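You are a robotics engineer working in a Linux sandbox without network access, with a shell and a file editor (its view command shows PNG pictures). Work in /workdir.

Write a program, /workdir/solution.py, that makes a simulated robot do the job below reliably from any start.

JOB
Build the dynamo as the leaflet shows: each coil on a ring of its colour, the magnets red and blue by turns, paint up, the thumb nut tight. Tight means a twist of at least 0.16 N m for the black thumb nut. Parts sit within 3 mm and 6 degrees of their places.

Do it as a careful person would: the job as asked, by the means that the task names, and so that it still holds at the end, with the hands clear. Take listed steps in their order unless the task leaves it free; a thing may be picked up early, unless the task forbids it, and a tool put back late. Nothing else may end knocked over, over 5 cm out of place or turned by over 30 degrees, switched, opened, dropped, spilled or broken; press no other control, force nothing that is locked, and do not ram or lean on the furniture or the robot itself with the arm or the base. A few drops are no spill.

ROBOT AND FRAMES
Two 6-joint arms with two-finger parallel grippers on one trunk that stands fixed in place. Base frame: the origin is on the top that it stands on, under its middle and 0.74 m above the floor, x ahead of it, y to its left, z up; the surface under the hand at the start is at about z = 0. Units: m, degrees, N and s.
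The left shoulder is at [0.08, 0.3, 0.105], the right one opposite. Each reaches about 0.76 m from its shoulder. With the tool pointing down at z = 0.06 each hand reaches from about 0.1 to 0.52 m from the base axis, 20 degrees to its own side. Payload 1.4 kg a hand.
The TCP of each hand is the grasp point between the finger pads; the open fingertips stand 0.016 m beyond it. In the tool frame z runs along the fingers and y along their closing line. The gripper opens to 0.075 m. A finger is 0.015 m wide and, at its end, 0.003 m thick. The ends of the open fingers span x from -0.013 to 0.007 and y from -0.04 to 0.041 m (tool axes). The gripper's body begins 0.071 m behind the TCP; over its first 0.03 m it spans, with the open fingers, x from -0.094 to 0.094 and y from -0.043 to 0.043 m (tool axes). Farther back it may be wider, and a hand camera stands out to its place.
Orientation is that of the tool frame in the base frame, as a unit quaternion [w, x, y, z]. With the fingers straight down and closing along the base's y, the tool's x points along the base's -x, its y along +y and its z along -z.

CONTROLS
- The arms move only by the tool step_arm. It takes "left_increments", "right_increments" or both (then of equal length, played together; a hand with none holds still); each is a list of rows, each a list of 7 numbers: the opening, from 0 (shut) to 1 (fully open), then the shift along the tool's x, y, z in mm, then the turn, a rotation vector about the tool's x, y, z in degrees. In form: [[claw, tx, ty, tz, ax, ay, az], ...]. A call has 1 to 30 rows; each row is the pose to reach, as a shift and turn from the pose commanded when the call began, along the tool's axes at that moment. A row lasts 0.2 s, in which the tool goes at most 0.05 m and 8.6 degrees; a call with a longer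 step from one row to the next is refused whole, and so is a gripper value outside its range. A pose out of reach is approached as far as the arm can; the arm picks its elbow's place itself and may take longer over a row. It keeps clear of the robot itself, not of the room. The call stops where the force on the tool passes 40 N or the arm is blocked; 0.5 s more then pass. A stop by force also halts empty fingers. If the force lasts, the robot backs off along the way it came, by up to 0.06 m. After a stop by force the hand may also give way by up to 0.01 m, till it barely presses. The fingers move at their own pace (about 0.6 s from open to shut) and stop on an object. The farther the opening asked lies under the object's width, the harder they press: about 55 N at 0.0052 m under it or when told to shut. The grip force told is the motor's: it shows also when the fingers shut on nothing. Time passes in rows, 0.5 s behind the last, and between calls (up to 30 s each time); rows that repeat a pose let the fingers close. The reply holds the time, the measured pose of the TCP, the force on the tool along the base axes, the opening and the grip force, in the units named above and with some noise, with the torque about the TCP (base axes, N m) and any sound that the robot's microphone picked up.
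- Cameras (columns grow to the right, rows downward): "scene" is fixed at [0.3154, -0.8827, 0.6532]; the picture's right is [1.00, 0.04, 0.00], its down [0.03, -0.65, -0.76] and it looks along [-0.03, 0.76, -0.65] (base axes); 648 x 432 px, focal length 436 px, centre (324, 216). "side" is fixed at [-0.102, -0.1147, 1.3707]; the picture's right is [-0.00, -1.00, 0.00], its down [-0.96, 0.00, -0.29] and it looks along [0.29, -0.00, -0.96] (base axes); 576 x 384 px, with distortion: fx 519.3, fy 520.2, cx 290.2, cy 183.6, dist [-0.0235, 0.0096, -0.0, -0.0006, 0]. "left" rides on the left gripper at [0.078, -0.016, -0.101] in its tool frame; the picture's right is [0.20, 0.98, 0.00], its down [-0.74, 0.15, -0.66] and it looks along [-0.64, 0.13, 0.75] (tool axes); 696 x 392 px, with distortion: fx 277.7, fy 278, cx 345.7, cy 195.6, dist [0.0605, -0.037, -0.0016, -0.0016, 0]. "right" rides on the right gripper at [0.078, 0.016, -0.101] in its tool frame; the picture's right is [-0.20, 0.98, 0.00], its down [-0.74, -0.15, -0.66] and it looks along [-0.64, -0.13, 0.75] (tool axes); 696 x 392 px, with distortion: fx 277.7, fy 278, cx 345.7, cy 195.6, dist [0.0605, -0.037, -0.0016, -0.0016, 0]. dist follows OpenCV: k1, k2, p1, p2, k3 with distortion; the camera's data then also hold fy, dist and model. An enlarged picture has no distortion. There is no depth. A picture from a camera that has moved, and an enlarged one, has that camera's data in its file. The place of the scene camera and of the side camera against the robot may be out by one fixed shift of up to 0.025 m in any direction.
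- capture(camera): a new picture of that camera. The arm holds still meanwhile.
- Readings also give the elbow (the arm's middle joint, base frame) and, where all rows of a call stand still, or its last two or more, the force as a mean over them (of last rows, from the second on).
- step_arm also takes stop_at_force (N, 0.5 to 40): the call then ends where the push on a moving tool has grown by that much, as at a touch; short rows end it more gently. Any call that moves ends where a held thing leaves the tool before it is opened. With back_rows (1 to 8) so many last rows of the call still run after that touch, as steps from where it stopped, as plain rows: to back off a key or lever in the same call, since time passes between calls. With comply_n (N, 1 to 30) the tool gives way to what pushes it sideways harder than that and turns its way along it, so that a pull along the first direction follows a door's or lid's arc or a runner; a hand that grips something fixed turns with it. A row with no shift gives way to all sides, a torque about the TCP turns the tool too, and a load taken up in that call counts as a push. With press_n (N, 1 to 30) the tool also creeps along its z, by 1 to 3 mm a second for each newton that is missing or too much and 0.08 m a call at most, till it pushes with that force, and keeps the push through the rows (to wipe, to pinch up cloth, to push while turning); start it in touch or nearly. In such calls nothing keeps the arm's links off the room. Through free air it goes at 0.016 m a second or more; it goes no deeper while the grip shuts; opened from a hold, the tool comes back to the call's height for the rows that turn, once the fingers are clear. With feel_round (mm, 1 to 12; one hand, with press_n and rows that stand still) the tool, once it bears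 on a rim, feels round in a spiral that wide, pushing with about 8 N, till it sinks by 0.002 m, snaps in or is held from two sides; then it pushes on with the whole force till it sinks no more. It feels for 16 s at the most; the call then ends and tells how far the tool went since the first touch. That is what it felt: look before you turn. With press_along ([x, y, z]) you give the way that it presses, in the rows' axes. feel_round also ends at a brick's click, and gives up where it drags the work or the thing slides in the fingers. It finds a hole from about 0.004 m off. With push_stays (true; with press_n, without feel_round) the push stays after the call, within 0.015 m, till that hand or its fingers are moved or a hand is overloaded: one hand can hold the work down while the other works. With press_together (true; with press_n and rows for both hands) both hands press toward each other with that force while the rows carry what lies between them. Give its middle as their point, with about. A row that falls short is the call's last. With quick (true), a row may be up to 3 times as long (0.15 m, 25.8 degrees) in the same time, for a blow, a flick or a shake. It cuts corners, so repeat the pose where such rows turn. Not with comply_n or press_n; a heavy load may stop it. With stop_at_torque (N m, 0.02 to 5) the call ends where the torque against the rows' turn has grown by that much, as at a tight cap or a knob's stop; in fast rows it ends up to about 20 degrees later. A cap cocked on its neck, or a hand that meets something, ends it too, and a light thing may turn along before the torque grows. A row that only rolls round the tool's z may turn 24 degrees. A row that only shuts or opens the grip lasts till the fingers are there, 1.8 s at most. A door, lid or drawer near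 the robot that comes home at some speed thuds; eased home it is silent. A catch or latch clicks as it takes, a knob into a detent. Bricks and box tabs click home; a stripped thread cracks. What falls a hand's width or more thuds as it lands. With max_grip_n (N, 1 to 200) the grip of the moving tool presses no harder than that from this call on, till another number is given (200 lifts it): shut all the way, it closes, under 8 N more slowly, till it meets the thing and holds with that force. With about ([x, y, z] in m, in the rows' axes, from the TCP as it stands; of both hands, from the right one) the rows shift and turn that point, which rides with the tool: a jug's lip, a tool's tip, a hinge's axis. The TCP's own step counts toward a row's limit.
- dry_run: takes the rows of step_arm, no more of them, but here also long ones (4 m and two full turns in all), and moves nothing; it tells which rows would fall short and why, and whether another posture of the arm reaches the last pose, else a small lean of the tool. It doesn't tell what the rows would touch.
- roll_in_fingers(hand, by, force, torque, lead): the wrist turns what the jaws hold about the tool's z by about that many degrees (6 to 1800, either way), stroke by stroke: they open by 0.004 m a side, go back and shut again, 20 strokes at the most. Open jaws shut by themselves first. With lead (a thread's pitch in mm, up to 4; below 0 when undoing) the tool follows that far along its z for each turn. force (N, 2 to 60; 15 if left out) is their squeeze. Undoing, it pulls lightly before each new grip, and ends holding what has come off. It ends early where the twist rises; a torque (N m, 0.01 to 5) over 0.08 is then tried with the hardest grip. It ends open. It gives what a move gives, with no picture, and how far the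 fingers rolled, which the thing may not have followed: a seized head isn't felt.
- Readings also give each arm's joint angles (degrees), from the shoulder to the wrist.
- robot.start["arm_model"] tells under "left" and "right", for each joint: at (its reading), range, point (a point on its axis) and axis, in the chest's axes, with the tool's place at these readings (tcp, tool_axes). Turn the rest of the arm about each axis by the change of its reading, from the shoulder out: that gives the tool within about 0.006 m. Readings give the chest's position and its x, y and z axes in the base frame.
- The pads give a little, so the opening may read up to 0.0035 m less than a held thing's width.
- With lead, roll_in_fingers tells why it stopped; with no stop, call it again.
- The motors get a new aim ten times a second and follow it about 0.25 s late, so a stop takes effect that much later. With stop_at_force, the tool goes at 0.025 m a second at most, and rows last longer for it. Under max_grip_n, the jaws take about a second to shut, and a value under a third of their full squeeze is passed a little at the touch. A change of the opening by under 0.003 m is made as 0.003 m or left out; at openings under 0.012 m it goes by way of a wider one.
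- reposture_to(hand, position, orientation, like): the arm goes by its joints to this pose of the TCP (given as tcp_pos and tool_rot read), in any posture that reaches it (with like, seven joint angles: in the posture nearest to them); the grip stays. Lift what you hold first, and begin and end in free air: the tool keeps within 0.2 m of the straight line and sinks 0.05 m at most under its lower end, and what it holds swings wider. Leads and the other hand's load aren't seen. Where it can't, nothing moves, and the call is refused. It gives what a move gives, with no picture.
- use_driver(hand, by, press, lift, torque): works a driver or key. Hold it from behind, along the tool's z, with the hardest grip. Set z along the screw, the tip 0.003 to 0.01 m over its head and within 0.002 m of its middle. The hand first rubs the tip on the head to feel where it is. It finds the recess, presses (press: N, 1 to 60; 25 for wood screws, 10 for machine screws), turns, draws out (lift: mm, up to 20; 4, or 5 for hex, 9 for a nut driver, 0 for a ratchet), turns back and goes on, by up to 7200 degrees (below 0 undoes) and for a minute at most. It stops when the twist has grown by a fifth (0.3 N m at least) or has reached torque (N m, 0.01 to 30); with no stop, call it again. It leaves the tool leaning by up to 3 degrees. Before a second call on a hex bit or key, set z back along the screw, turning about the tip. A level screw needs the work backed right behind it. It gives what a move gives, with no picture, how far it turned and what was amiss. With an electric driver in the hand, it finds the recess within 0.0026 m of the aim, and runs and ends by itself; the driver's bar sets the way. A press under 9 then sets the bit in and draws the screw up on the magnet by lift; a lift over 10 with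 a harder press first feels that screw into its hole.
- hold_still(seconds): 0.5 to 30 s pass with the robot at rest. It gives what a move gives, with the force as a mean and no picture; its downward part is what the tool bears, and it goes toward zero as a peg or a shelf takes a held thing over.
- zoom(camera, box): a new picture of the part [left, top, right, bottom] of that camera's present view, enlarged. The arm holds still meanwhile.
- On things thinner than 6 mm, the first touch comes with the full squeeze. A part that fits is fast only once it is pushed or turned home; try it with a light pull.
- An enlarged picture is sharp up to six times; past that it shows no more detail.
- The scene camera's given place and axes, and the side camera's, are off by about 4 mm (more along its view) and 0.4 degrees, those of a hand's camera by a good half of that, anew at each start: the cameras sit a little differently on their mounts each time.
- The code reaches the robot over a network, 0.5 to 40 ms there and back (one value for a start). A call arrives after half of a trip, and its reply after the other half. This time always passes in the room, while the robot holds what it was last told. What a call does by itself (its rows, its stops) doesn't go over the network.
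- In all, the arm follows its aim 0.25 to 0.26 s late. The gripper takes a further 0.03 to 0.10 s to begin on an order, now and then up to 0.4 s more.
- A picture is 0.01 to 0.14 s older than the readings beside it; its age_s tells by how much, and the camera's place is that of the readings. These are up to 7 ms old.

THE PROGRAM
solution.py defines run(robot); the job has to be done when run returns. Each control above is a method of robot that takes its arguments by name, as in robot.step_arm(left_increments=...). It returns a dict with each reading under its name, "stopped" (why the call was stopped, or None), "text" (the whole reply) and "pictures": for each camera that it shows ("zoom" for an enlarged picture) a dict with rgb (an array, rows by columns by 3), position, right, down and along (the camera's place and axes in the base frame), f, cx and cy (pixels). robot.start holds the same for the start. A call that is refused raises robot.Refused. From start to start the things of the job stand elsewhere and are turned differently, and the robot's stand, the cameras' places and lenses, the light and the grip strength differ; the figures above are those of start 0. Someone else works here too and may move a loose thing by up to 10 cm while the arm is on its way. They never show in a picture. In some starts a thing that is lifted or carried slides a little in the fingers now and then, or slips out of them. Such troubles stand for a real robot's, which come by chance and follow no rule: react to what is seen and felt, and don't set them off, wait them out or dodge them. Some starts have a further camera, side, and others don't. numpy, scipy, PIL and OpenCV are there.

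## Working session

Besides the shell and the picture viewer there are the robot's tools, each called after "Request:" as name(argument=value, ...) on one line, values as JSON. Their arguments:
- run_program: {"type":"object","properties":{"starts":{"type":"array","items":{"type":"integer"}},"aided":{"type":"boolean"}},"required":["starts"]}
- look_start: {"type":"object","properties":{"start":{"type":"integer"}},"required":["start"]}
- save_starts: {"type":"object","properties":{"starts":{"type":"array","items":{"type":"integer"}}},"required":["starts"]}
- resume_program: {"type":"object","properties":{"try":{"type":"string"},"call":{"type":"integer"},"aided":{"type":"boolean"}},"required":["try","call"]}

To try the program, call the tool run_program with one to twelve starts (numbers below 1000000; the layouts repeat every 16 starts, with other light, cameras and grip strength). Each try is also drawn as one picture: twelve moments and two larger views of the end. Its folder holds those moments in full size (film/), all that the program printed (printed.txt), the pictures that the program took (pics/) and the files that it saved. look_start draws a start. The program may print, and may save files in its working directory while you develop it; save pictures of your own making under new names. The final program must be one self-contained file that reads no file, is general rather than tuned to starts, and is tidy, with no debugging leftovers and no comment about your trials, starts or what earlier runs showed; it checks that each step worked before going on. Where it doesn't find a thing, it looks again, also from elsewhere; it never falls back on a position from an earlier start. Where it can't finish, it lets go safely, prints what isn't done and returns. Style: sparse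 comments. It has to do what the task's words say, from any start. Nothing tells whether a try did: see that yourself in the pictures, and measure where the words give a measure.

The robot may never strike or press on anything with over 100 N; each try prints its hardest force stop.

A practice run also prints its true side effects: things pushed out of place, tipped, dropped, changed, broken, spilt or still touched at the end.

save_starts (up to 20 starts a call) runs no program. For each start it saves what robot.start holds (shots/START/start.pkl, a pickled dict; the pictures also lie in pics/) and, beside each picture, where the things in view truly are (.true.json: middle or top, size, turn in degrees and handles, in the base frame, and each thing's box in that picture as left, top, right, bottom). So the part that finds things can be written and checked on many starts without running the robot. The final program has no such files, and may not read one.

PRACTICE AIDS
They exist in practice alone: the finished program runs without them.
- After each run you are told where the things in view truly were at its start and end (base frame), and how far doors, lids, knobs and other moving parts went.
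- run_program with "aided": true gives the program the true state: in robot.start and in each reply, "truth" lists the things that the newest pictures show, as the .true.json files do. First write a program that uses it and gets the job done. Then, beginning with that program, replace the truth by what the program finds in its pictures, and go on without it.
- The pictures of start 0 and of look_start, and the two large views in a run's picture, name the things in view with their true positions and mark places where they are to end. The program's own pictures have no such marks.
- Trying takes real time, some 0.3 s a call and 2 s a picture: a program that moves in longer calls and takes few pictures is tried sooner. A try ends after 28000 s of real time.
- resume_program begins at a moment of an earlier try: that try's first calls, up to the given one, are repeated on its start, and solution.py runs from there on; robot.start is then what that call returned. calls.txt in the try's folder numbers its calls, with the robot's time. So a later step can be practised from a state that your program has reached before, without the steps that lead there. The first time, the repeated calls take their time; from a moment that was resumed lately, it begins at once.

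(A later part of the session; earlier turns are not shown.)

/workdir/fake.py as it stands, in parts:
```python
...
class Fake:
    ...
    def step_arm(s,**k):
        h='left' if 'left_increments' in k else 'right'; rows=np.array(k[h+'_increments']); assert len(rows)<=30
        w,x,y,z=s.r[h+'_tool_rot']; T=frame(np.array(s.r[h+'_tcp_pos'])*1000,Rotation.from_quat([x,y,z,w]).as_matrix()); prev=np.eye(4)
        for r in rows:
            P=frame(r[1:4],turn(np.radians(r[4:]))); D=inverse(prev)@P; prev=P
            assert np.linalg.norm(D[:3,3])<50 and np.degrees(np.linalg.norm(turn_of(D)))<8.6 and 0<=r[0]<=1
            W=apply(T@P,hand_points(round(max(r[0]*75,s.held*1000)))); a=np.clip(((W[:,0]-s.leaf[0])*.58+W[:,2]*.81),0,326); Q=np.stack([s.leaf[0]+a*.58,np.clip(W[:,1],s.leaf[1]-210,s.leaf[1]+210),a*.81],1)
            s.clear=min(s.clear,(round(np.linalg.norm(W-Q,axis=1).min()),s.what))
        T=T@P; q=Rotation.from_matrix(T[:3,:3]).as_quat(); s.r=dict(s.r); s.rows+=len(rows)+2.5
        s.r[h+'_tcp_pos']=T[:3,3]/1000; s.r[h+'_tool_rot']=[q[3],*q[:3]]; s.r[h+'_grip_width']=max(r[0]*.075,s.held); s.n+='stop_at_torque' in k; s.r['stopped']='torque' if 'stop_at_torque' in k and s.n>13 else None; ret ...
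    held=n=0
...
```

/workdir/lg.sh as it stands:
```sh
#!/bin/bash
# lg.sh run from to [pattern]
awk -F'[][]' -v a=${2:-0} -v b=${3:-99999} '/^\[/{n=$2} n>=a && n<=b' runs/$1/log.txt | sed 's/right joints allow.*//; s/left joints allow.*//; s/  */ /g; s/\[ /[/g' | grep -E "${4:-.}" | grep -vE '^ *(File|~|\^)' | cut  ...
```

```bash
cd /workdir && for s in 53 56 59 51; do echo "=== 017_$s"; n=$(grep -n '>> screw_down' runs/017_start$s/log.txt | head -1 | sed 's/.*\[\([0-9]*\)\].*/\1/'); W=260 ./lg.sh 017_start$s $n $((n+420)) "stop_at_torque': 0.45|screw_down|PRINT|see_in_seat" | head -30 | sed "s/step [rl] //; s/'stop_at_torque'/sat/; s/w [0-9.]* //; s/(.* hand): the torque grew.*//; s/\[0\. [^]]*\] {sat: 0.45} -> //" | cut -c1-160; done; grep -h CURVE runs/015_*/log.txt | grep nut | cut -c1-260
```

```text
=== 017_53
[1603] << see_in_seat left nut seat(rotor,[0. 0. 28.]) = [0. 0. 8.5] tilt [0. 0.] yafit([297.12 87.47 37.1 ] tilt [-0.27 0.16] yaw 6.3 q 0.89/0.89 n 449)
[1603] >> screw_down left seat(rotor,[0. 0. 28.]) 8.50
[1621] 30 [300.4 84.9 86.5] F [2.7 -2.8 -1. ] T [0.02 0.07 0.09] t 701.3 
[1651] 30 [300.4 84.7 87.9] F [-2.1 4.2 -0.5] T [-0.31 0.06 0.04] t 773.2 
[1663] 30 [301.1 84.9 87.1] F [0. 0.7 0.3] T [-0.06 -0.15 0.01] t 798.8 stopped in row 28 
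[1667] << see_in_seat left nut seat(rotor,[0. 0. 28.]) = [0. 0. 4.5] tilt [0. 0.] yafit([295.38 88.63 36.22] tilt [-0.01 -0.02] yaw 6.4 q 0.92/0.92 n 487)
[1667] >> screw_down left seat(rotor,[0. 0. 28.]) 4.50
[1679] 29 [300.4 84. 86.3] F [2.8 -1.4 1.4] T [0.03 0.09 0.08] t 824.1 
[1691] 30 [300.6 84.6 87.1] F [-2.4 3.1 0.3] T [-0.02 -0.05 0.04] t 853.0 
[1721] 30 [300.3 83.6 87.1] F [-0.9 1.6 0.5] T [-0.07 0.1 0.02] t 924.7 stopped in row 12 
[1725] << see_in_seat left nut seat(rotor,[0. 0. 28.]) = [0. 0. 1.] tilt [0. 0.] yafit([295.15 88.57 36.31] tilt [0.02 0.02] yaw 6.2 q 0.91/0.91 n 454)
[1754] PRINT The dynamo is built.
=== 017_56
[1041] << see_in_seat right nut seat(rotor,[0. 0. 28.]) = [0. 0. 9.75] tilt [0. 0.] yafit([293.21 -14.74 35.69] tilt [-0.57 0.29] yaw 31.9 q 0.87/0.87 n 478)
[1041] >> screw_down right seat(rotor,[0. 0. 28.]) 9.75
[1083] 30 [296.2 -2.4 88.8] F [-3.3 -4.2 -5.7] T [0.17 -0.07 0.05] t 1754.9 
[1107] 30 [295.8 -3.2 87.3] F [1.8 3.2 -1.7] T [-0.02 0.1 0.06] t 1808.9 
[1137] 30 [298.4 -1.9 88. ] F [3. 3.2 1.2] T [-0.16 0.01 0.61] t 1876.3 
[1191] 30 [298. -1.6 89.8] F [1.9 0.6 -3.3] T [0.1 0.11 0.48] t 2006.0 
[1197] 30 [298. -2.1 88.9] F [-2.6 -0.8 0.1] T [0.02 -0.12 0.53] t 2017.0 
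[1203] 30 [297.8 -1.5 89.1] F [-2.3 -4.1 0.3] T [0.16 0.02 0.46] t 2028.7 
[1209] 30 [298.2 -2.1 89.5] F [-0.2 0.3 2.3] T [-0.05 -0.13 0.53] t 2039.9 
[1215] 30 [298. -1.8 89. ] F [-1.9 -1.7 -0.4] T [0.04 -0.05 0.49] t 2051.1 
[1221] 30 [298.3 -1.3 89.2] F [5.5 4.4 3.9] T [-0.06 0.07 0.5 ] t 2062.8 
[1227] 29 [298.2 -1.6 89.5] F [3.9 2.7 3.7] T [-0.04 -0.02 0.5 ] t 2073.8 
[1233] 30 [298. -1.9 89.8] F [0.5 0.2 -0.3] T [0. 0.01 0.47] t 2085.0 
[1239] 30 [297.3 -1.3 89.1] F [3.8 3.1 -0.3] T [0.09 0.11 0.43] t 2096.3 
[1245] 30 [297.5 -2. 88.9] F [-1.5 -0.9 -0.4] T [-0.06 -0.06 0.43] t 2107.9 
[1251] 30 [297. -1.5 89.1] F [4.7 2.7 1.9] T [0.09 0.09 0.42] t 2119.8 
[1257] 30 [297.8 -1.8 89.1] F [2. 3.7 2.1] T [-0.12 -0.12 0.42] t 2132.1 
[1263] 30 [297.6 -1.7 89.4] F [3.5 2.9 1.2] T [-0.12 -0.04 0.35] t 2143.3 
[1265] !! screw_down Trouble the nut does not get tight
[1265] PRINT Trying again: the nut does not get tight.
[1271] << see_in_seat right nut seat(rotor,[0. 0. 28.]) = [0. 0. 0.75] tilt [0. 0.] yafit([295.02 -15.73 35.91] tilt [-0.04 -0.34] yaw 27.2 q 0.91/0.91 n 499)
[1271] >> screw_down right seat(rotor,[0. 0. 28.]) 0.75
[1319] 30 [296.8 -1.5 89. ] F [2.6 1.9 -0.1] T [0.06 -0.03 0.35] t 2255.1 
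[1325] 30 [297.8 -1.7 89.2] F [2.1 2.6 1.8] T [-0.05 -0.06 0.36] t 2266.4 
[1331] 30 [297.7 -1.8 89.1] F [3.7 3.1 1.4] T [-0.07 -0.07 0.34] t 2277.6 
[1337] 30 [296.9 -1.4 89. ] F [5. 3.9 1.6] T [0.02 0.09 0.42] t 2288.8 
[1343] 30 [296.8 -1.4 89.4] F [0.7 -0.5 -2.1] T [0.09 0.09 0.38] t 2300.0 
[1349] 30 [297.2 -2. 88.9] F [2.5 1.7 3.9] T [-0.03 -0.06 0.38] t 2311.2 
[1355] 30 [297.4 -1.6 89.5] F [3.3 2.4 2.1] T [0.01 0.06 0.38] t 2322.4 
[1361] 30 [297.5 -1.4 88.9] F [4. 2.4 0.7] T [0.08 0.06 0.29] t 2334.1 
=== 017_59
[535] << see_in_seat right nut seat(rotor,[0. 0. 28.]) = [0. 0. 9.] tilt [0. 0.] yafit([322.08 -109.05 36.17] tilt [0.06 -0.06] yaw -5.7 q 0.94/0.94 n 512)
[535] >> screw_down right seat(rotor,[0. 0. 28.]) 9.00
[547] 29 [303.5 -117.2 87.3] F [1.8 1.1 0.3] T [0.16 0.19 0.02] t 659.3 
[565] 30 [304. -117.3 88.3] F [-1.1 -1.2 0. ] T [0.03 -0.03 -0.02] t 700.7 
[577] 30 [305.1 -117.3 88.3] F [3.7 1.1 2.8] T [-0.09 0.04 0.07] t 729.6 
[589] 30 [305.4 -117.1 88.2] F [3. 0.9 1.9] T [0.2 0.02 0.05] t 750.4 
[601] 30 [304.9 -117.5 88.5] F [-1. 1. 2.1] T [-0.15 -0.15 0.05] t 773.5 
[619] 29 [305. -117.9 88. ] F [-1. 3. 0.] T [-0.31 -0.12 0.08] t 808.7 
[637] 29 [304.3 -117.9 87.2] F [0.8 2.2 -3.4] T [-0.04 -0.04 0.1 ] t 847.2 
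[649] 30 [304.8 -117.4 88.1] F [3.2 1.3 -0.2] T [-0.15 0. 0.04] t 873.5 
[685] 30 [308. -117.8 87.5] F [2.8 3.9 1.6] T [-0.15 0.02 0.55] t 954.0 
[733] 30 [307.5 -117.2 87.8] F [-2.1 -1.8 0.3] T [0.07 0. 0.46] t 1061.0 
[739] 30 [307.7 -116.9 87.8] F [3.2 1.3 4.9] T [0.02 -0.02 0.5 ] t 1072.3 
[745] 30 [307.3 -117.2 88. ] F [4.4 2.7 2.2] T [-0.02 0.01 0.5 ] t 1083.7 
[751] 30 [307.5 -116.9 87.8] F [0.9 0.7 1.8] T [-0.07 -0.07 0.5 ] t 1095.1 
[757] 30 [307.8 -116.9 87.9] F [-2.3 -2.3 -0.6] T [0.1 -0.01 0.43] t 1106.5 
[763] 30 [300.9 -118.9 88.3] F [2. 0.5 0.3] T [0.03 0.12 0.42] t 1118.4 
[769] 30 [298.6 -119.9 88.7] F [-3.7 -2.7 0.2] T [0.05 0.01 0.51] t 1129.7 
[775] 30 [308. -116.9 88.7] F [3.1 4.1 0.2] T [-0.13 -0.05 0.47] t 1142.2 
[781] 30 [307.5 -116.8 88.2] F [0. 0.2 0.2] T [0.04 0.04 0.47] t 1154.2 
[787] 30 [299.9 -119.4 88.4] F [-3.2 -2.5 -0.6] T [-0.01 0.04 0.49] t 1165.5 
[789] !! screw_down Trouble the nut does not get tight
[789] PRINT Trying again: the nut does not get tight.
[795] << see_in_seat right nut seat(rotor,[0. 0. 28.]) = [0. 0. 2.] tilt [0. 0.] yafit([322.04 -110.41 35.88] tilt [0.34 -0.12] yaw -7.0 q 0.92/0.92 n 477)
[795] >> screw_down right seat(rotor,[0. 0. 28.]) 2.00
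[819] 30 [300.7 -119.6 88.3] F [-1.5 1.1 -0.4] T [-0.05 0.04 0.5 ] t 1221.4 
[831] 30 [307.6 -116.7 88.2] F [4.1 2.8 2. ] T [0.05 0.1 0.45] t 1246.0 
[843] 30 [307.5 -116.8 88. ] F [2.8 2.1 3.6] T [-0.21 -0.09 0.43] t 1269.9 
[855] 30 [307.7 -116.8 87.4] F [2.7 2.5 2.6] T [-0.05 0.06 0.49] t 1295.5 
[873] 29 [299.1 -120.3 88.3] F [-4.5 -1.8 -0.6] T [0. -0.01 0.45] t 1332.1 
=== 017_51
[523] << see_in_seat right nut seat(rotor,[0. 0. 28.]) = [-0. -0. -3.75] tilt [0. 0.] yafit([308.2 -106.16 36.46] tilt [0.23 -0.46] yaw 3.8 q 0.93/0.93 n 472)
[523] >> screw_down right seat(rotor,[0. 0. 28.]) -3.75
[529] 30 [302.2 -112.8 87. ] F [2.1 2.1 2. ] T [-0.03 -0.01 0.03] t 619.8 
[535] 30 [302.4 -112.9 87.9] F [-3.1 -1.3 -1.2] T [0.05 0. 0.05] t 631.1 
[541] 30 [301.8 -112.4 87. ] F [-1.8 -0.5 0.4] T [0.01 -0.01 0.06] t 642.9 
[547] 30 [302.2 -112.5 86.6] F [2.2 1.2 1. ] T [0.05 -0.02 0.02] t 654.7 
[553] 29 [302.2 -112.8 87. ] F [1.3 1.7 2. ] T [0. 0.01 0.04] t 666.3 
[559] 30 [302.3 -112.7 86.4] F [2.8 2.7 2.3] T [-0.02 0.01 0.01] t 678.0 
[565] 30 [302.1 -113.1 86.6] F [-0.3 0.5 0.6] T [0.01 -0.05 0.05] t 689.3 
[571] 30 [302.3 -112.6 87.2] F [2.2 1.9 0.4] T [0. 0.02 0.03] t 700.5 
[573] !! screw_down Trouble the nut does not get tight
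[573] PRINT Trying again: the nut does not get tight.
[579] << see_in_seat right nut seat(rotor,[0. 0. 28.]) = [-0. -0. -4.] tilt [0. 0.] yafit([307.2 -107.36 36.01] tilt [0.19 -0.24] yaw 4.1 q 0.92/0.92 n 522)
[579] >> screw_down right seat(rotor,[0. 0. 28.]) -4.00
[585] 29 [302.2 -114.1 87.2] F [0.9 0.8 4.4] T [-0.04 -0.06 0.1 ] t 719.9 
[591] 30 [301.7 -112.2 86.7] F [2.7 1.3 2.3] T [-0.05 0.04 0.02] t 731.5 
[597] 29 [302.5 -112.5 87. ] F [2.8 0.8 1.5] T [-0.02 0. 0.03] t 742.6 
[603] 30 [302.7 -113.3 86.8] F [1.8 1.6 1.2] T [-0.03 0. 0.01] t 753.9 
[609] 30 [302. -113. 86.7] F [1.4 0.9 0.1] T [0.02 -0.02 0.01] t 765.7 
[615] 30 [301.4 -113. 87.1] F [-1.4 -0.2 -0.3] T [0.01 -0.1 0.04] t 777.3 
[621] 30 [301.8 -112.8 86.7] F [2.5 2.1 1. ] T [-0.05 -0.01 0.06] t 788.9 
[623] !! screw_down Trouble the nut does not get tight
[623] PRINT Trying again: the nut does not get tight.
[629] << see_in_seat right nut seat(rotor,[0. 0. 28.]) = [-0. -0. -3.75] tilt [0. 0.] yafit([306.89 -106.63 36.01] tilt [0.25 -0.21] yaw 2.7 q 0.93/0.93 n 520)
[629] >> screw_down right seat(rotor,[0. 0. 28.]) -3.75
[635] 30 [301.6 -112.7 87.7] F [1.1 2.4 3. ] T [-0.02 -0.04 0. ] t 808.4 
[641] 30 [301.4 -112.6 86.9] F [-0.3 0.2 -0.1] T [0.02 -0.01 0.02] t 820.1 
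[647] 29 [302.5 -112.9 87.4] F [1.6 1.2 0. ] T [0. 0.01 0.04] t 831.3 
[653] 30 [302.7 -112.7 86.7] F [1.3 1.9 1. ] T [0.04 -0.01 0.03] t 843.1 
[659] 30 [302.2 -113.1 87.6] F [0.9 -0.2 2.3] T [-0.03 0.01 0.03] t 854.3 
[515] CURVE nut undo 0.4:-0.15 1.6:-0.26 3.4:-0.23 5.6:-0.29 7.3:-0.27 9.9:-0.24 11.9:-0.18 14.0:-0.14 15.9:-0.16 18.3:-0.16 20.6:-0.07 22.6:-0.07 24.9:-0.02 26.9:-0.09 29.0:-0.09 31.0:-0.02
[515] CURVE nut undo -0.1:-0.21 0.8:-0.31 2.8:-0.27 5.1:-0.30 7.0:-0.26 9.5:-0.27 11.4:-0.24 13.4:-0.21 15.6:-0.19 17.8:-0.16 20.1:-0.18 22.0:-0.14 24.1:-0.14 26.2:-0.13 28.7:-0.08 30.7:-0.06
[534] CURVE nut undo 0.1:-0.15 1.2:-0.30 3.3:-0.32 5.5:-0.35 7.3:-0.31 9.5:-0.30 11.5:-0.25 14.1:-0.24 15.8:-0.20 18.2:-0.18 20.5:-0.17 22.7:-0.16 24.7:-0.14 26.5:-0.12 28.7:-0.09 31.0:-0.07
[588] CURVE nut undo -0.2:-0.14 1.7:-0.19 3.8:-0.14 5.8:-0.18 8.1:-0.13 10.2:-0.09 12.4:-0.08 14.7:-0.09 16.7:-0.04 18.6:-0.03 20.7:-0.10 22.8:-0.04 24.8:-0.06 26.7:-0.06 28.9:-0.06 30.7:-0.03
[477] CURVE nut undo 0.3:-0.13 1.8:-0.25 3.9:-0.29 6.0:-0.21 8.2:-0.21 10.5:-0.22 12.7:-0.13 14.3:-0.16 16.8:-0.13 18.7:-0.13 20.8:-0.04 23.1:-0.07 25.0:-0.07 27.4:-0.09 29.4:-0.06 31.3:0.02
[543] CURVE nut undo 0.4:-0.15 1.4:-0.32 3.4:-0.26 5.4:-0.31 7.6:-0.33 9.7:-0.26 11.8:-0.27 14.1:-0.20 16.1:-0.20 18.3:-0.12 20.3:-0.14 22.5:-0.12 24.9:-0.11 27.2:-0.07 29.8:-0.07 31.3:-0.02
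[493] CURVE nut undo 0.2:-0.18 1.7:-0.24 3.9:-0.20 5.8:-0.14 8.0:-0.18 10.2:-0.15 12.3:-0.09 14.4:-0.11 16.9:-0.07 18.9:-0.04 21.0:-0.04 23.2:-0.03 24.8:-0.07 26.9:-0.03 28.9:-0.01 31.1:-0.03
[547] CURVE nut undo 0.1:-0.19 1.7:-0.26 3.7:-0.23 6.1:-0.22 8.3:-0.15 10.1:-0.16 12.3:-0.11 14.6:-0.10 16.6:-0.06 18.9:-0.04 20.9:-0.02 23.0:-0.05 25.1:-0.03 27.1:-0.05 29.2:-0.04 31.0:-0.06
[558] CURVE nut undo 0.2:-0.25 1.7:-0.30 4.1:-0.24 6.3:-0.26 8.2:-0.18 10.4:-0.15 12.8:-0.14 14.7:-0.12 16.9:-0.08 19.0:-0.07 21.2:-0.05 23.5:-0.05 25.0:-0.06 27.0:-0.07 29.2:-0.04 31.3:-0.08
[684] CURVE nut undo -0.3:-0.24 1.0:-0.31 3.5:-0.26 5.7:-0.29 7.5:-0.23 9.8:-0.20 11.9:-0.17 13.9:-0.16 16.2:-0.13 18.8:-0.05 20.8:-0.04 22.9:-0.07 24.9:-0.08 27.2:-0.01 28.7:-0.08 30.5:-0.04
[613] CURVE nut undo 0.1:-0.06 1.0:-0.25 3.1:-0.29 4.7:-0.32 7.4:-0.34 9.0:-0.27 11.5:-0.26 13.5:-0.22 16.1:-0.17 17.9:-0.19 20.0:-0.17 22.4:-0.15 24.1:-0.06 26.4:-0.11 28.6:-0.08 30.9:-0.01
[547] CURVE nut undo -0.2:-0.19 1.4:-0.31 3.3:-0.30 5.4:-0.28 7.5:-0.22 10.1:-0.21 12.0:-0.15 14.4:-0.14 16.6:-0.12 18.6:-0.10 20.6:-0.04 22.7:-0.06 24.7:-0.06 26.2:-0.03 28.9:-0.09 30.7:-0.07
```

```bash
cd /workdir && for d in runs/015_*; do s=${d#runs/}; echo -n "$s: "; W=400 ./lg.sh $s 0 99999 "stop_at_torque': 0.25" | sed "s/step [rl] //; s/'stop_at_torque'/sat/; s/w [0-9.]* //; s/(.* hand): the torque grew.*//; s/\[0\. [^]]*\] {sat: 0.25} -> //; s/\[[^]]*\] F \[[^]]*\]//; s/ t [0-9.]*//" | tr '\n' ';' | cut -c1-300; echo; done; grep -h "torque grew" runs/015_start4/log.txt | tail -1 | cut -c1-900
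```

```text
015_start19: [484] 28  T [-0.09 -0.16 -0.04] stopped in row 7 ;

015_start30: [484] 28  T [-0.32 -0.25 0.03] stopped in row 15 ;

015_start33: [503] 28  T [-0.29 -0.02 0.04] stopped in row 17 ;

015_start38: [557] 28  T [-0.06 -0.09 -0.02] stopped in row 9 ;

015_start39: [446] 29  T [0.02 -0.03 -0.08] stopped in row 14 ;

015_start4: [512] 29  T [-0.03 0.07 -0.05] stopped in row 17 ;

015_start40: [462] 28  T [-0.06 0.14 -0.08] stopped in row 8 ;

015_start42: [516] 29  T [0. -0.1 -0.04] stopped in row 7 ;

015_start47: [527] 29  T [-0.11 -0.11 -0.15] stopped in row 9 ;

015_start48: [653] 28  T [0. -0.01 -0.09] stopped in row 12 ;

015_start5: [582] 29  T [0.03 0. -0.01] stopped in row 15 ;

015_start9: [516] 28  T [-0.11 -0.18 -0.13] stopped in row 12 ;

[512]     step l 29 [ 0.   -2.83  0.86 -1.22 -0.3  -0.02 42.15] {'stop_at_torque': 0.25} -> [305.4  98.   86.1] F [ 0.7 -0.3 -1.8] w 30.8 T [-0.03  0.07 -0.05] t 691.8 stopped in row 17 (left hand): the torque grew by the amount asked; the commanded pose is now the measured one 
```

```bash
cd /workdir && cat p1_geo.py p2_vis.py
```

```text
"""Builds the pedal desk dynamo. Lengths are in mm; a pose is a 4 x 4 matrix."""
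from collections import namedtuple
from functools import lru_cache
from itertools import combinations

import cv2
import numpy as np
from scipy.ndimage import gaussian_filter1d, minimum_filter1d
from scipy.optimize import linear_sum_assignment
from scipy.spatial.transform import Rotation

UP = np.array([0.0, 0.0, 1.0])


class Trouble(Exception):
    """A step did not work and may be tried again."""


class GiveUp(Exception):
    """The job cannot be finished."""


def frame(place=(0, 0, 0), axes=None):
    pose = np.eye(4)
    pose[:3, 3] = place
    if axes is not None:
        pose[:3, :3] = axes
    return pose


def raised(pose, mm):
    return frame(UP * mm) @ pose


def turn(vector):
    return cv2.Rodrigues(np.asarray(vector, float))[0]


def turn_of(axes):
    return Rotation.from_matrix(axes[:3, :3]).as_rotvec()


def about_z(degrees):
    return turn([0, 0, np.radians(degrees)])


def between(a, b):
    """The shortest turn that takes the direction a to b."""
    axis = np.cross(a, b)
    size = np.linalg.norm(axis)
    return turn((axis / size if size > 1e-9 else np.array([1.0, 0, 0])) * np.arctan2(size, a @ b))


def angle(a, b):
    return np.degrees(np.arctan2(np.linalg.norm(np.cross(a, b)), a @ b))


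def inverse(pose):
    return frame(-pose[:3, :3].T @ pose[:3, 3], pose[:3, :3].T)


def apply(pose, points):
    return np.asarray(points, float) @ pose[:3, :3].T + pose[:3, 3]


def wrap(degrees, period=360):
    return (degrees + period / 2) % period - period / 2


def bearing_of(vector):
    return np.degrees(np.arctan2(vector[1], vector[0]))


def polar(radius, degrees, z=0.0):
    a = np.radians(degrees)
    return np.stack(np.broadcast_arrays(radius * np.cos(a), radius * np.sin(a), z), -1)


def apart(a, b):
    return float(np.hypot(a[0] - b[0], a[1] - b[1]))


# A rim is a level circle on a part (origin: the middle of its foot). The part's own colour is
# found `inset` mm from it. `arc` is the stretch in view: its middle, counted from the side
# that faces the camera, and its half width. Only plain rims serve for the first, wide search.
Rim = namedtuple('Rim', 'radius z inset arc plain rough x y', defaults=(True, 0.0, 0.0, 0.0))
Solid = namedtuple('Solid', 'x y radius foot top')
Probe = namedtuple('Probe', 'tone radius z arc x y', defaults=(0.0, 0.0))
Shape = namedtuple('Shape', 'radius height rims probes solids', defaults=((),))
ALL, NEAR, FAR = (0, 180), (0, 62), (180, 85)

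PLATE_TOP, PEG_TOP, SHAFT_TOP = 12.0, 32.0, 73.3
DISC_TOP, POCKET_TOP = 3.8, 10.9
PEGS = polar(54.0, np.arange(6) * 60.0)
POCKETS = polar(55.0, np.arange(4) * 90.0)


def coil_shape(colour):
    rims = [Rim(18, 18, -5, FAR), Rim(7.5, 18, 5, ALL), Rim(18, 18, -5, NEAR, False),
            Rim(18, 16, None, NEAR, False), Rim(18, 0, None, NEAR, False)]
    return Shape(18, 18, rims, [[Probe(colour, 10, 18, ALL), Probe(colour, 16, 18, ALL)],
                                [Probe('-' + colour, 21, 18, FAR)]])


def magnet_shape(colour):
    rims = [Rim(12.5, 15, -4, FAR), Rim(12.5, 5.7, -2.5, NEAR), Rim(12.5, 15, -4, NEAR, False),
            Rim(12.33, 0, None, NEAR, False)]
    return Shape(12.5, 16, rims, [[Probe(colour, 4, 16, ALL), Probe(colour, 10.5, 16, ALL)],
                                  [Probe('-' + colour, 15, 16, FAR), Probe('-' + colour, 12.5, 2, NEAR)]])


def stator_shape():
    rims = [Rim(83.27, PLATE_TOP, -3, ALL, False)]
    for x, y, _ in PEGS:
        rims += [Rim(22.6, PLATE_TOP, -2.5, ALL, x=x, y=y), Rim(14.15, PLATE_TOP, 2.5, ALL, False, x=x, y=y)]
    probes = [[Probe('paint', 20.3, PLATE_TOP, ALL, x, y) for x, y, _ in PEGS],
              [Probe('dark', 25, PLATE_TOP, ALL, x, y) for x, y, _ in PEGS],
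              [Probe('dark', 80, PLATE_TOP, ALL)], [Probe('-dark', 88, PLATE_TOP, FAR), Probe('-dark', 90, 0, NEAR)]]
    solids = [Solid(0, 0, 5, 0, SHAFT_TOP)] + [Solid(x, y, 6.75, 0, PEG_TOP) for x, y, _ in PEGS]
    return Shape(85, PLATE_TOP, rims, probes, solids)


def rotor_shape():
    rims = [Rim(75, DISC_TOP, -2, ALL), Rim(20.96, 26, -2.2, ALL), Rim(16.6, 26, 2.2, ALL)]
    for x, y, _ in POCKETS:
        rims += [Rim(16.2, POCKET_TOP, -1.1, ALL, x=x, y=y), Rim(14, POCKET_TOP, 1.1, ALL, x=x, y=y)]
    probes = [[Probe('orange', 72, DISC_TOP, ALL), Probe('orange', 30, DISC_TOP, ALL)],
              [Probe('-orange', 79, DISC_TOP, FAR), Probe('-orange', 79, 0, NEAR)]]
    solids = [Solid(0, 0, 21, 0, 26)] + [Solid(x, y, 16.2, 0, POCKET_TOP) for x, y, _ in POCKETS]
    return Shape(75, DISC_TOP, rims, probes, solids)


SHAPES = {
    'stator': stator_shape(),
    'rotor': rotor_shape(),
    'yellow': coil_shape('yellow'), 'green': coil_shape('green'), 'white': coil_shape('white'),
    'red': magnet_shape('red'), 'blue': magnet_shape('blue'),
    'sleeve': Shape(9, 24, [Rim(9, 24, -1.5, ALL), Rim(6.05, 24, 1.5, NEAR), Rim(5.5, 23.3, -2, FAR),
                            Rim(9, 0, -2, NEAR)],
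                    [[Probe('brass', 9, 4, (0, 45)), Probe('brass', 9, 12, (0, 45)), Probe('brass', 9, 20, (0, 45))],
                     [Probe('dim', 3, 24, ALL)], [Probe('-dark', 7.5, 24, ALL)],
                     [Probe('-brass', 12, 24, FAR), Probe('-brass', 12, 0, NEAR)]]),
    'bearing': Shape(15, 9, [Rim(12.55, 9, -2.1, ALL), Rim(8.3, 9, 2.1, ALL), Rim(5.55, 8.5, None, NEAR, False)],
                     [[Probe('dark', 10.4, 9, ALL)], [Probe('-dark', 7, 9, ALL), Probe('-dark', 13.8, 9, ALL)]]),
    'nut': Shape(16, 15, [Rim(15.5, 15, -4, FAR, rough=0.5), Rim(5.4, 15, 4, ALL),
                          Rim(15.5, 4, -2, NEAR, rough=0.5)],
                 [[Probe('dark', 7.5, 15, ALL), Probe('dark', 13.5, 15, ALL)],
                  [Probe('-dark', 19, 15, FAR), Probe('-dark', 22, 2, NEAR)]]),
}

TONES = {
    'wood': lambda a, b, v: (abs(a) < 0.14) & (abs(b) < 0.24) & (v > -0.85),
    'yellow': lambda a, b, v: (abs(a) < 0.22) & (b > 0.45) & (v > 0.0),
    'green': lambda a, b, v: (a < -0.6) & (b > -0.2) & (v > -0.8),
    'white': lambda a, b, v: (a < -0.1) & (a > -0.45) & (b < -0.2) & (b > -0.65) & (v > 0.08),
    'paper': lambda a, b, v: (a < -0.08) & (a > -0.45) & (b < -0.2) & (b > -0.65) & (v > -0.5),
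    'red': lambda a, b, v: (a > 0.45) & (b < 0.05) & (v > -0.9),
    'blue': lambda a, b, v: (a < -0.3) & (b < -0.65),
    'orange': lambda a, b, v: (a > 0.38) & (b > 0.1),
    'brass': lambda a, b, v: (a > -0.08) & (a < 0.5) & (b > 0.3) & (v < 0.2),
    'dark': lambda a, b, v: (v < -0.75) & (abs(a) < 0.6),
    'dim': lambda a, b, v: v < -0.5,
    'gold': lambda a, b, v: (a > -0.25) & (a < 0.5) & (b > 0.3),
    'steel': lambda a, b, v: (abs(a + 0.2) < 0.25) & (abs(b + 0.35) < 0.3) & (v > -0.75),
    'black': lambda a, b, v: (abs(a + 0.1) < 0.45) & (b > -0.9) & ((v < -0.75) | (v < -0.15) & (b < -0.25)),
}


def log_tones(rgb):
    level = np.log(rgb + 8.0)
    return np.stack([level[..., 0] - level[..., 1], level[..., 1] - level[..., 2], level.max(-1)], -1)


class View:
    """A picture with its camera. `blind` marks what the robot's own hand hides."""

    def __init__(self, picture, wood=None):
        self.rgb = np.asarray(picture['rgb'], np.float32)
        self.size = np.array(self.rgb.shape[1::-1])
        u, _, vt = np.linalg.svd(np.array([picture['right'], picture['down'], picture['along']], float).T)
        self.pose = frame(np.array(picture['position']) * 1000, u @ vt)
        self.reading, self.width = None, 0.0
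        self.focal = np.array([picture['f'], picture.get('fy') or picture['f']], float)
        self.centre = np.array([picture['cx'], picture['cy']], float) - 0.5
        self.lens = picture.get('dist')
        self.blind = np.zeros(self.rgb.shape[:2], np.uint8)
        self.tones = log_tones(cv2.GaussianBlur(self.rgb, (0, 0), 0.6))
        self.masks = {}
        self.wood = self.wood_tone() if wood is None else wood

    def wood_tone(self):
        tones = self.tones[::4, ::4].reshape(-1, 3)
        a, b, v = tones.T
        likely = (a > 0.08) & (a < 0.36) & (b > 0.2) & (b < 0.62) & (v > 4.1)
        return np.median(tones[likely], 0) if likely.sum() > 300 else np.array([0.21, 0.38, 4.9])

    @property
    def eye(self):
        return self.pose[:3, 3]

    def mask(self, tone):
        if tone not in self.masks:
            if tone[0] == '-':
                self.masks[tone] = ~self.mask(tone[1:])
            elif tone == 'paint':
                self.masks[tone] = self.mask('yellow') | self.mask('green') | self.mask('white')
            else:
                self.masks[tone] = TONES[tone](*np.moveaxis(self.tones - self.wood, -1, 0))
        return self.masks[tone]

    def bend(self, flat):
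        if self.lens is None:
            return flat
        k1, k2, p1, p2, k3 = self.lens
        x, y = np.clip(flat[..., 0], -2, 2), np.clip(flat[..., 1], -2, 2)
        r2 = np.minimum(x * x + y * y, 2.3)
        gain = r2 * (k1 + r2 * (k2 + r2 * k3))
        return flat + np.stack([x * gain + 2 * p1 * x * y + p2 * (r2 + 2 * x * x),
                                y * gain + 2 * p2 * x * y + p1 * (r2 + 2 * y * y)], -1)

    def project(self, points):
        seen = (points - self.eye) @ self.pose[:3, :3]
        return self.bend(seen[..., :2] / np.maximum(seen[..., 2:], 1.0)) * self.focal + self.centre

    def on_level(self, pixels, z):
        bent = (np.asarray(pixels, float) - self.centre) / self.focal
        flat = bent
        for _ in range(4):
            flat = flat + bent - self.bend(flat)
        rays = np.concatenate([flat, np.ones_like(flat[..., :1])], -1) @ self.pose[:3, :3].T
        return self.eye + rays * (z - self.eye[2]) / np.minimum(rays[..., 2:], -0.02)

    def scale_at(self, point):
        return self.focal[0] / max((point - self.eye) @ self.pose[:3, 2], 1.0)

    def lookup(self, pixels):
        """Row and column of each pixel, and whether the picture shows it."""
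        whole = np.rint(np.clip(pixels, -9, 9999)).astype(int)
        inside = ((whole >= 2) & (whole < self.size - 2)).all(-1)
        cols, rows = np.moveaxis(np.clip(whole, 0, self.size - 1), -1, 0)
        return rows, cols, inside & (self.blind[rows, cols] == 0)

    def colours(self, pixels):
        pixels = pixels.astype(np.float32)
        return cv2.remap(self.rgb, pixels[..., 0], pixels[..., 1], cv2.INTER_LINEAR, borderMode=cv2.BORDER_REPLICATE)

    def cover(self, points):
        hull = cv2.convexHull(np.clip(self.project(points), -5000, 5000).astype(np.int32))
        cv2.fillConvexPoly(self.blind, hull, 1)


def hidden(points, eye, solids, margin=0.6):
    """Which points lie behind one of the upright cylinders, seen from the eye."""
    rise = np.maximum(eye[2] - points[..., 2], 1.0)
    way = eye[:2] - points[..., :2]
    result = np.zeros(points.shape[:-1], bool)
    for x, y, radius, foot, top in solids:
        offset = np.array([x, y]) - points[..., :2]
        first = np.maximum(foot - points[..., 2], 0) / rise
        last = (top - points[..., 2]) / rise
        share = np.clip((offset * way).sum(-1) / np.maximum((way * way).sum(-1), 1e-6), first, last)
        gap = np.linalg.norm(offset - share[..., None] * way, axis=-1)
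        result |= (last > first + 1e-3) & (gap < radius + margin)
    return result


def arc_angles(item, eye, count):
    middle, half = item.arc
    return bearing_of(eye[:2] - (item.x, item.y)) + middle + half * (2 * np.arange(count) + 1 - count) / count


def likeness(view, groups, pose, shifts, solids=()):
    """How well the tones round each shifted place match the probes, from 0 to 1."""
    eye = apply(inverse(pose), view.eye)
    score = np.ones(len(shifts))
    for group in groups:
        hits, seen, total = np.zeros(len(shifts)), np.zeros(len(shifts)), 0
        for probe in group:
            count = int(np.clip(probe.radius * probe.arc[1] / 150, 5, 28))
            points = polar(probe.radius, arc_angles(probe, eye, count), probe.z) + (probe.x, probe.y, 0)
            points = points[~hidden(points, eye, solids, 0.0)]
            rows, cols, shown = view.lookup(view.project(apply(pose, points[None] + shifts[:, None])))
            hits += (view.mask(probe.tone)[rows, cols] & shown).sum(1)
            seen += shown.sum(1)
            total += len(points)
        score *= hits / np.maximum(seen, max(0.35 * total, 1))
    return score


def outline_match(view, rims, pose, shifts, width, solids=()):
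    """How much of the rims has an edge within `width` mm at each shifted place, from 0 to 1."""
    eye = apply(inverse(pose), view.eye)
    sides = []
    for rim in rims:
        angles = arc_angles(rim, eye, 16)
        points = np.array([polar(rim.radius + side * (width + rim.rough), angles, rim.z) for side in (-1, 1)])
        points += (rim.x, rim.y, 0)
        sides.append(points[:, ~hidden(points.mean(0), eye, solids)])
    pixels = [view.project(apply(pose, points[None] + shifts[:, None])) for points in np.concatenate(sides, 1)]
    if not pixels[0].size:
        return np.zeros(len(shifts))
    shown = view.lookup(pixels[0])[2] & view.lookup(pixels[1])[2]
    contrast = np.linalg.norm(view.colours(pixels[0]) - view.colours(pixels[1]), axis=-1)
    return (shown * contrast ** 2 / (contrast ** 2 + 200)).sum(1) / np.maximum(shown.sum(1), shown.shape[1] / 2)


def grid(span, step):
    line = np.arange(-round(span / step), round(span / step) + 1) * step
    return np.stack([*np.meshgrid(line, line), np.zeros((len(line),) * 2)], -1).reshape(-1, 3)


def best_shift(view, groups, pose, span, step, solids=()):
    """Slides the probes over the part's own level; gives the best pose and its score."""
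    shifts = grid(span, step)
    score = likeness(view, groups, pose, shifts, solids)
    best = shifts[np.argmax(score)]
    plateau = (score >= score.max() - 0.03) & (np.linalg.norm(shifts - best, axis=1) < 4 * step)
    return pose @ frame(shifts[plateau].mean(0)), float(score.max())


def height_over(view, tone, radius, pose):
    """How far above its place a part stands whose seat fixes its axis, from the far edge of its top."""
    heights = np.arange(-4, 12, 0.5)
    probes = [[Probe(tone, radius - 1.3, 15, ALL)], [Probe('-' + tone, radius + 1.3, 15, FAR)]]
    score = likeness(view, probes, pose, heights[:, None] * UP)
    return heights[score > score.max() - 0.1].mean() if score.max() > 0.7 else None


def find_edges(view, rim, pose, reach, solids):
    """Searches across a rim for its edge; gives the points, where they show, and the normals."""
    eye = apply(inverse(pose), view.eye)
    middle = np.array([rim.x, rim.y, 0.0])
    scale = view.scale_at(apply(pose, middle))
    angles = arc_angles(rim, eye, int(np.clip(rim.radius * scale * rim.arc[1] / 110, 12, 96)))
    points = polar(rim.radius, angles, rim.z) + middle
    pixels = view.project(apply(pose, points))
    tangent = view.project(apply(pose, polar(rim.radius, angles + 0.1, rim.z) + middle)) - pixels
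    tangent /= np.maximum(np.linalg.norm(tangent, axis=1, keepdims=True), 1e-9)
    normal = np.stack([-tangent[:, 1], tangent[:, 0]], -1) * np.sign(rim.inset or 1)
    span = max((reach + rim.rough) * scale, 1.5)
    shown = ~hidden(points, eye, solids)
    for side in (-1, 0, 1):
        shown &= view.lookup(pixels + side * min(span, 4) * normal)[2]
    if shown.sum() < 3:
        return np.zeros((0, 3)), np.zeros((0, 2)), np.zeros((0, 2)), np.zeros(0, bool)
    points, pixels, tangent, normal, angles = (v[shown] for v in (points, pixels, tangent, normal, angles))
    step = max(0.5, span / 16)
    steps = np.arange(-int(span / step) - 7, int(span / step) + 8) * step
    line = pixels[:, None] + steps[None, :, None] * normal[:, None]
    profile = sum(view.colours(line + side * tangent[:, None]) for side in (-1, 0, 1)) / 3
    slope = np.linalg.norm(profile[:, 8:-4] - profile[:, 4:-8], axis=2)
    weight = np.exp(-0.7 * (steps[6:-6] / span) ** 2) * view.lookup(line[:, 6:-6])[2]
    if rim.inset:
        face = view.colours(view.project(apply(pose, polar(rim.radius + rim.inset, angles, rim.z) + middle))[None])
        off = log_tones(profile[:, :-12] + 20) - log_tones(np.median(face[0], 0) + 20)
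        weight = weight / (1 + ((off / (0.35, 0.35, 0.4)) ** 2).sum(-1))
    peak = (slope[:, 1:-1] >= slope[:, :-2]) & (slope[:, 1:-1] >= slope[:, 2:])
    worth = (slope * weight)[:, 1:-1] * peak
    row, at = np.arange(len(points)), worth.argmax(1) + 1
    before, top, after = (slope[row, at + k] for k in (-1, 0, 1))
    fine = np.clip(0.5 * (after - before) / np.maximum(2 * top - before - after, 1e-6), -1, 1)
    return points, pixels + (steps[at + 6] + fine * step)[:, None] * normal, normal, (top > 5) & (worth.max(1) > 0.7)


# The share of the points on the plain rims that lie on an edge, their number, and that share for all rims.
Fit = namedtuple('Fit', 'pose quality count support', defaults=(0.0, 0, 0.0))


def better(a, b):
    return b if b.quality + b.support > a.quality + a.support else a


def fit(view, shape, pose, reaches, slack=(8.0, 5.0), solids=()):
    """Fits the shape's rims to the edges in the view. `slack`: the trust in the pose, mm and degrees."""
    solids = list(shape.solids) + list(solids)
    stiffness = np.repeat([1 / slack[0], 1 / np.radians(slack[1])], 3)
    first, scale = pose, view.scale_at(pose[:3, 3])
    for reach in reaches:
        rims = [rim for rim in shape.rims if rim.plain or reach < 0.7]
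        edges = [find_edges(view, rim, pose, reach, solids) for rim in rims]
        points, pixels, normal, clear = (np.concatenate(column) for column in zip(*edges))
        sizes = [len(edge[0]) for edge in edges]
        rough = np.repeat([rim.rough for rim in rims], sizes)
        plain = np.repeat([rim.plain for rim in rims], sizes)
        spread = np.maximum(reach * scale / 4, 0.45) + 1.5 * rough * scale
        for _ in range(4):
            world = apply(pose, points)
            shown = view.project(world)
            miss = ((pixels - shown) * normal).sum(1)
            along = np.stack([((view.project(world + axis * 0.1) - shown) * normal).sum(1) * 10
                              for axis in np.eye(3)], -1)
            rows = np.hstack([along, np.cross(world - pose[:3, 3], along)])
            weight = clear / (spread ** 2 + miss ** 2) * spread ** 2 / (spread ** 2 + 0.3 * miss ** 2)
            drift = np.append(pose[:3, 3] - first[:3, 3], turn_of(pose[:3, :3] @ first[:3, :3].T))
            change = np.linalg.solve(np.diag(stiffness ** 2) + rows.T @ (rows * weight[:, None]),
                                     rows.T @ (miss * weight) - stiffness ** 2 * drift)
            pose = frame(pose[:3, 3] + change[:3], turn(change[3:]) @ pose[:3, :3])
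    good = clear & (abs(miss) < 0.6 + (0.08 + 1.4 * rough) * scale)
    return Fit(pose, (good & plain).sum() / max(plain.sum(), 1), int(plain.sum()), good.sum() / max(len(good), 1))


def locate(view, shape, pose, span, slack, solids=()):
    """The best fit of the shape within about `span` mm of the pose."""
    solids = list(solids)
    shifts = grid(span, 1.0)
    tone = likeness(view, shape.probes, pose, shifts, solids)
    hiding = solids + list(shape.solids)
    scores = []
    for depth in (0.0, -0.03, 0.03):
        start = frame((pose[:3, 3] - view.eye) * depth) @ pose
        match = outline_match(view, shape.rims, start, shifts * (1 + depth), 0.8, hiding)
        scores += [(score, start, shift * (1 + depth), shift)
                   for score, shift in zip(match * (3 + tone), shifts)]
    best, tried = Fit(pose), []
    for _, start, step, shift in sorted(scores, key=lambda score: -score[0]):
        if all(np.linalg.norm(shift - other) > 1.5 for other in tried):
            tried.append(shift)
            best = better(best, fit(view, shape, start @ frame(step), (1.5, 1.0, 0.6, 0.5), slack, solids))
            if min(best.quality, best.support + 0.15) > 0.88 or len(tried) > 5:
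                break
    return best


def locate_wheel(view, shape, pose, span, slack, solids=()):
    """For the stator and the rotor: the rims round the axis give the place, then the others the heading."""
    hub = [rim for rim in shape.rims if rim.x == rim.y == 0]
    first = [rim for rim in shape.rims if rim.x > 0 and abs(rim.y) < 1]
    count = (len(shape.rims) - len(hub)) // len(first)
    if span > 8:
        pose = best_shift(view, shape.probes[-2:], pose, span, max(span / 30, 1.5), solids)[0]
    pose = locate(view, shape._replace(rims=[rim._replace(plain=True) for rim in hub]), pose, 7, slack, solids).pose
    headings = np.arange(360) - 180 // count
    match = outline_match(view, [rim._replace(x=0, y=0) for rim in first], pose, polar(first[0].x, headings), 1.0)
    pose = pose @ frame(axes=about_z(headings[match.reshape(count, -1).sum(0).argmax()]))
    best = Fit(pose)
    for off in (0, 2.3, -2.3):
        best = better(best, fit(view, shape, pose @ frame(axes=about_z(off)), (1.5, 1, 0.6, 0.5), slack, solids))
        if best.quality > 0.88:
            break
    return best


def find(view, kind, pose, span, slack, solids=()):
    search = locate_wheel if kind in ('stator', 'rotor') else locate
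    return search(view, SHAPES[kind], pose, span, slack, solids)


# A part seen from any side: the tones that give it away, the least score of a true match, its
# cylinders (radius, foot, top), and bands of tone that face down (-1), outward (0) or up (1).
Band = namedtuple('Band', 'tone radius z facing')
Skin = namedtuple('Skin', 'tones least bodies bands')


def bands(tone, radii, heights, facing):
    return [Band(tone, radius, z, facing) for radius in radii for z in heights]


def both_ends(tone, radii, height):
    return bands(tone, radii, [0], -1) + bands(tone, radii, [height], 1)


SKINS = {
    **{colour: Skin((colour, 'orange'), 0.21, [(18, 0, 18)],
                    both_ends(colour, [10, 15.5], 18) + bands(colour, [18], [1, 17], 0)
                    + bands('orange', [17], [5, 9, 13], 0)) for colour in ('yellow', 'green', 'white')},
    **{colour: Skin((colour,), 0.3, [(12.5, 0, 15.5)],
                    bands('black', [5, 10], [0], -1) + bands('black', [12.5], [2.5], 0)
                    + bands(colour, [5, 10], [16], 1) + bands(colour, [12.5], [8, 13], 0)) for colour in ('red', 'blue')},
    'sleeve': Skin(('gold',), 0.42, [(9, 0, 24)], both_ends('gold', [7.5], 24) + bands('gold', [9], [3, 9, 15, 21], 0)),
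    'bearing': Skin(('steel', 'dark'), 0.32, [(15, 0, 9)], both_ends('steel', [7, 13.8], 9) + both_ends('dark', [10, 11], 9)),
    'nut': Skin(('black',), 0.53, [(15.7, 4, 15), (9, 0, 4)],
                bands('black', [13], [4], -1) + bands('black', [7.5], [0], -1) + bands('black', [8, 13], [15], 1)
                + bands('black', [15], [7, 12], 0)),
    'rotor': Skin(('orange',), 0.2, [(75, 0, DISC_TOP), (21, DISC_TOP, 26)],
                  bands('orange', [35, 55, 70], [DISC_TOP], 1) + bands('orange', [19], [26], 1)
                  + bands('-orange', [3], [19], 1)),
}


def skin_match(views, skin, middles, axes, width):
    """How well parts with these middles and axes match the views in tone and outline, from 0 to 1."""
    half = max(top for _, _, top in skin.bodies) / 2
    sums = np.zeros((4, len(middles)))
    for view in views:
        sight = view.eye - middles
        distance = np.linalg.norm(sight, axis=1, keepdims=True)
        end_on = (sight * axes).sum(1, keepdims=True) / distance
        near = sight - axes * end_on * distance
        near /= np.maximum(np.linalg.norm(near, axis=1, keepdims=True), 1e-6)
        across = np.cross(axes, near)

        def pixels(radius, angles, z):
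            ring = polar(radius, angles)[None]
            return view.project(middles[:, None] + ring[..., :1] * near[:, None] + ring[..., 1:2] * across[:, None]
                                + (z - half + 0 * end_on)[..., None] * axes[:, None])

        for tone, radius, z, facing in skin.bands:
            angles = np.arange(0, 360, 45) if facing else np.linspace(-55, 55, 5)
            weight = np.maximum(facing * end_on, 0) if facing else np.sqrt(1 - np.minimum(end_on ** 2, 1))
            rows, cols, shown = view.lookup(pixels(radius, angles, z))
            sums[0] += (weight * view.mask(tone)[rows, cols] * shown).mean(1)
            sums[1] += (weight * np.maximum(shown, 0.3)).mean(1)
        way = np.sign(end_on)
        for radius, foot, top in skin.bodies:
            middle, reach = (foot + top) / 2, (top - foot) / 2
            for angles, side in ((np.linspace(110, 250, 7), way), (np.linspace(-70, 70, 7), -way), ((-88, 88), 0 * way)):
                inner, outer = (pixels(radius + grow, angles, middle + side * (reach + grow)) for grow in (-width, width))
                shown = view.lookup(inner)[2] & view.lookup(outer)[2]
                contrast = (np.log((view.colours(inner) + 12) / (view.colours(outer) + 12)) ** 2).sum(-1)
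                sums[2] += radius * (shown * contrast / (contrast + 0.15)).sum(1)
                sums[3] += radius * np.maximum(shown, 0.3).sum(1)
    return (sums[0] / np.maximum(sums[1], 1e-6)) ** 2 * sums[2] / sums[3]


def toned_places(views, kind, near):
    """Places in the air round `near` that show the part's tones in all views."""
    places = (grid(130, 4) + (*near[:2], 0) + np.arange(6, 76, 4)[:, None, None] * UP).reshape(-1, 3)
    worth, seen = np.ones(len(places)), np.zeros(len(places))
    for view in views:
        own = np.any([view.mask(tone) for tone in SKINS[kind].tones], 0)
        size = SHAPES[kind].radius * view.scale_at(near)
        inner, outer = (cv2.blur(np.float32(own & (view.blind == 0)), (1 + int(size * share),) * 2) for share in (1.3, 4))
        rows, cols, shown = view.lookup(view.project(places))
        worth = np.where(shown, np.minimum(worth, (inner - 0.7 * outer)[rows, cols]), worth)
        seen += shown
    return places, worth * (seen > 1)


def locate_fallen(views, kind, near, bodies):
    """The best pose, in any attitude, of a part that has come to rest near a place, and its score.

    A random search that narrows down. `bodies` are the known things, which it may lie on but not in.
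    """
    skin, random = SKINS[kind], np.random.default_rng(0)
    radius, half = SHAPES[kind].radius, max(top for _, _, top in skin.bodies) / 2

    def gap(points):
        level, rise = (np.hypot(points[:, :1] - bodies[:, 0], points[:, 1:2] - bodies[:, 1]) - bodies[:, 2],
                       points[:, 2:] - bodies[:, 4])
        return np.hypot(np.maximum(level, 0), np.maximum(rise, 0)).min(1)

    places, worth = toned_places(views, kind, near)
    worth *= (gap(places) > 3) & ((places[:, 2] < radius + 6) | (gap(places) < radius + 25))
    places = places[np.argsort(-worth)[:np.clip((worth > 0.4 * worth.max()).sum(), 1, 1500)]]
    middles = places[random.integers(len(places), size=12000)]
    axes = np.zeros_like(middles) + UP
    for mm, spread, width in ((1.5, 2, 3), (3, 0.4, 2.5), (2.5, 0.3, 2), (2, 0.2, 1.5), (1.3, 0.12, 1.2),
                              (0.8, 0.07, 1), (0.5, 0.04, 1)):
        moved = random.random((len(middles), 1)) > 0.05
        middles = middles + moved * random.normal(0, mm, middles.shape)
        axes = (axes + moved * random.normal(0, spread, axes.shape)) * np.sign(random.random(moved.shape) - 0.1)
        steep, room = abs(axes[:, 2]) > 0.7 * np.linalg.norm(axes, axis=1), gap(middles)
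        alone = room > np.hypot(radius, half) + 4
        square = alone | (random.random(len(axes)) < 0.2)
        axes[square] *= np.where(steep[square, None], UP, 1 - UP)
        axes /= np.linalg.norm(axes, axis=1, keepdims=True)
        rest = np.where(steep, half, radius)[alone]
        middles[alone, 2] = np.clip(middles[alone, 2], rest - 3, rest + 3)
        possible = (room > min(radius, half) - 3) & (steep | (kind != 'rotor'))
        scores = skin_match(views, skin, middles, axes, width) * possible * (0.88 + 0.12 * square)
        order = np.argsort(-scores)[:1500]
        cells = np.rint(np.hstack([middles[order] / (4 * mm), axes[order] / max(2 * spread, 0.3)]))
        kept = order[np.sort(np.unique(cells, axis=0, return_index=True)[1])[:int(60 * mm)]]
        score, middles, axes = scores[kept[0]], np.repeat(middles[kept], 40, 0), np.repeat(axes[kept], 40, 0)
    return frame(middles[0] - half * axes[0], between(UP, axes[0])), score
```

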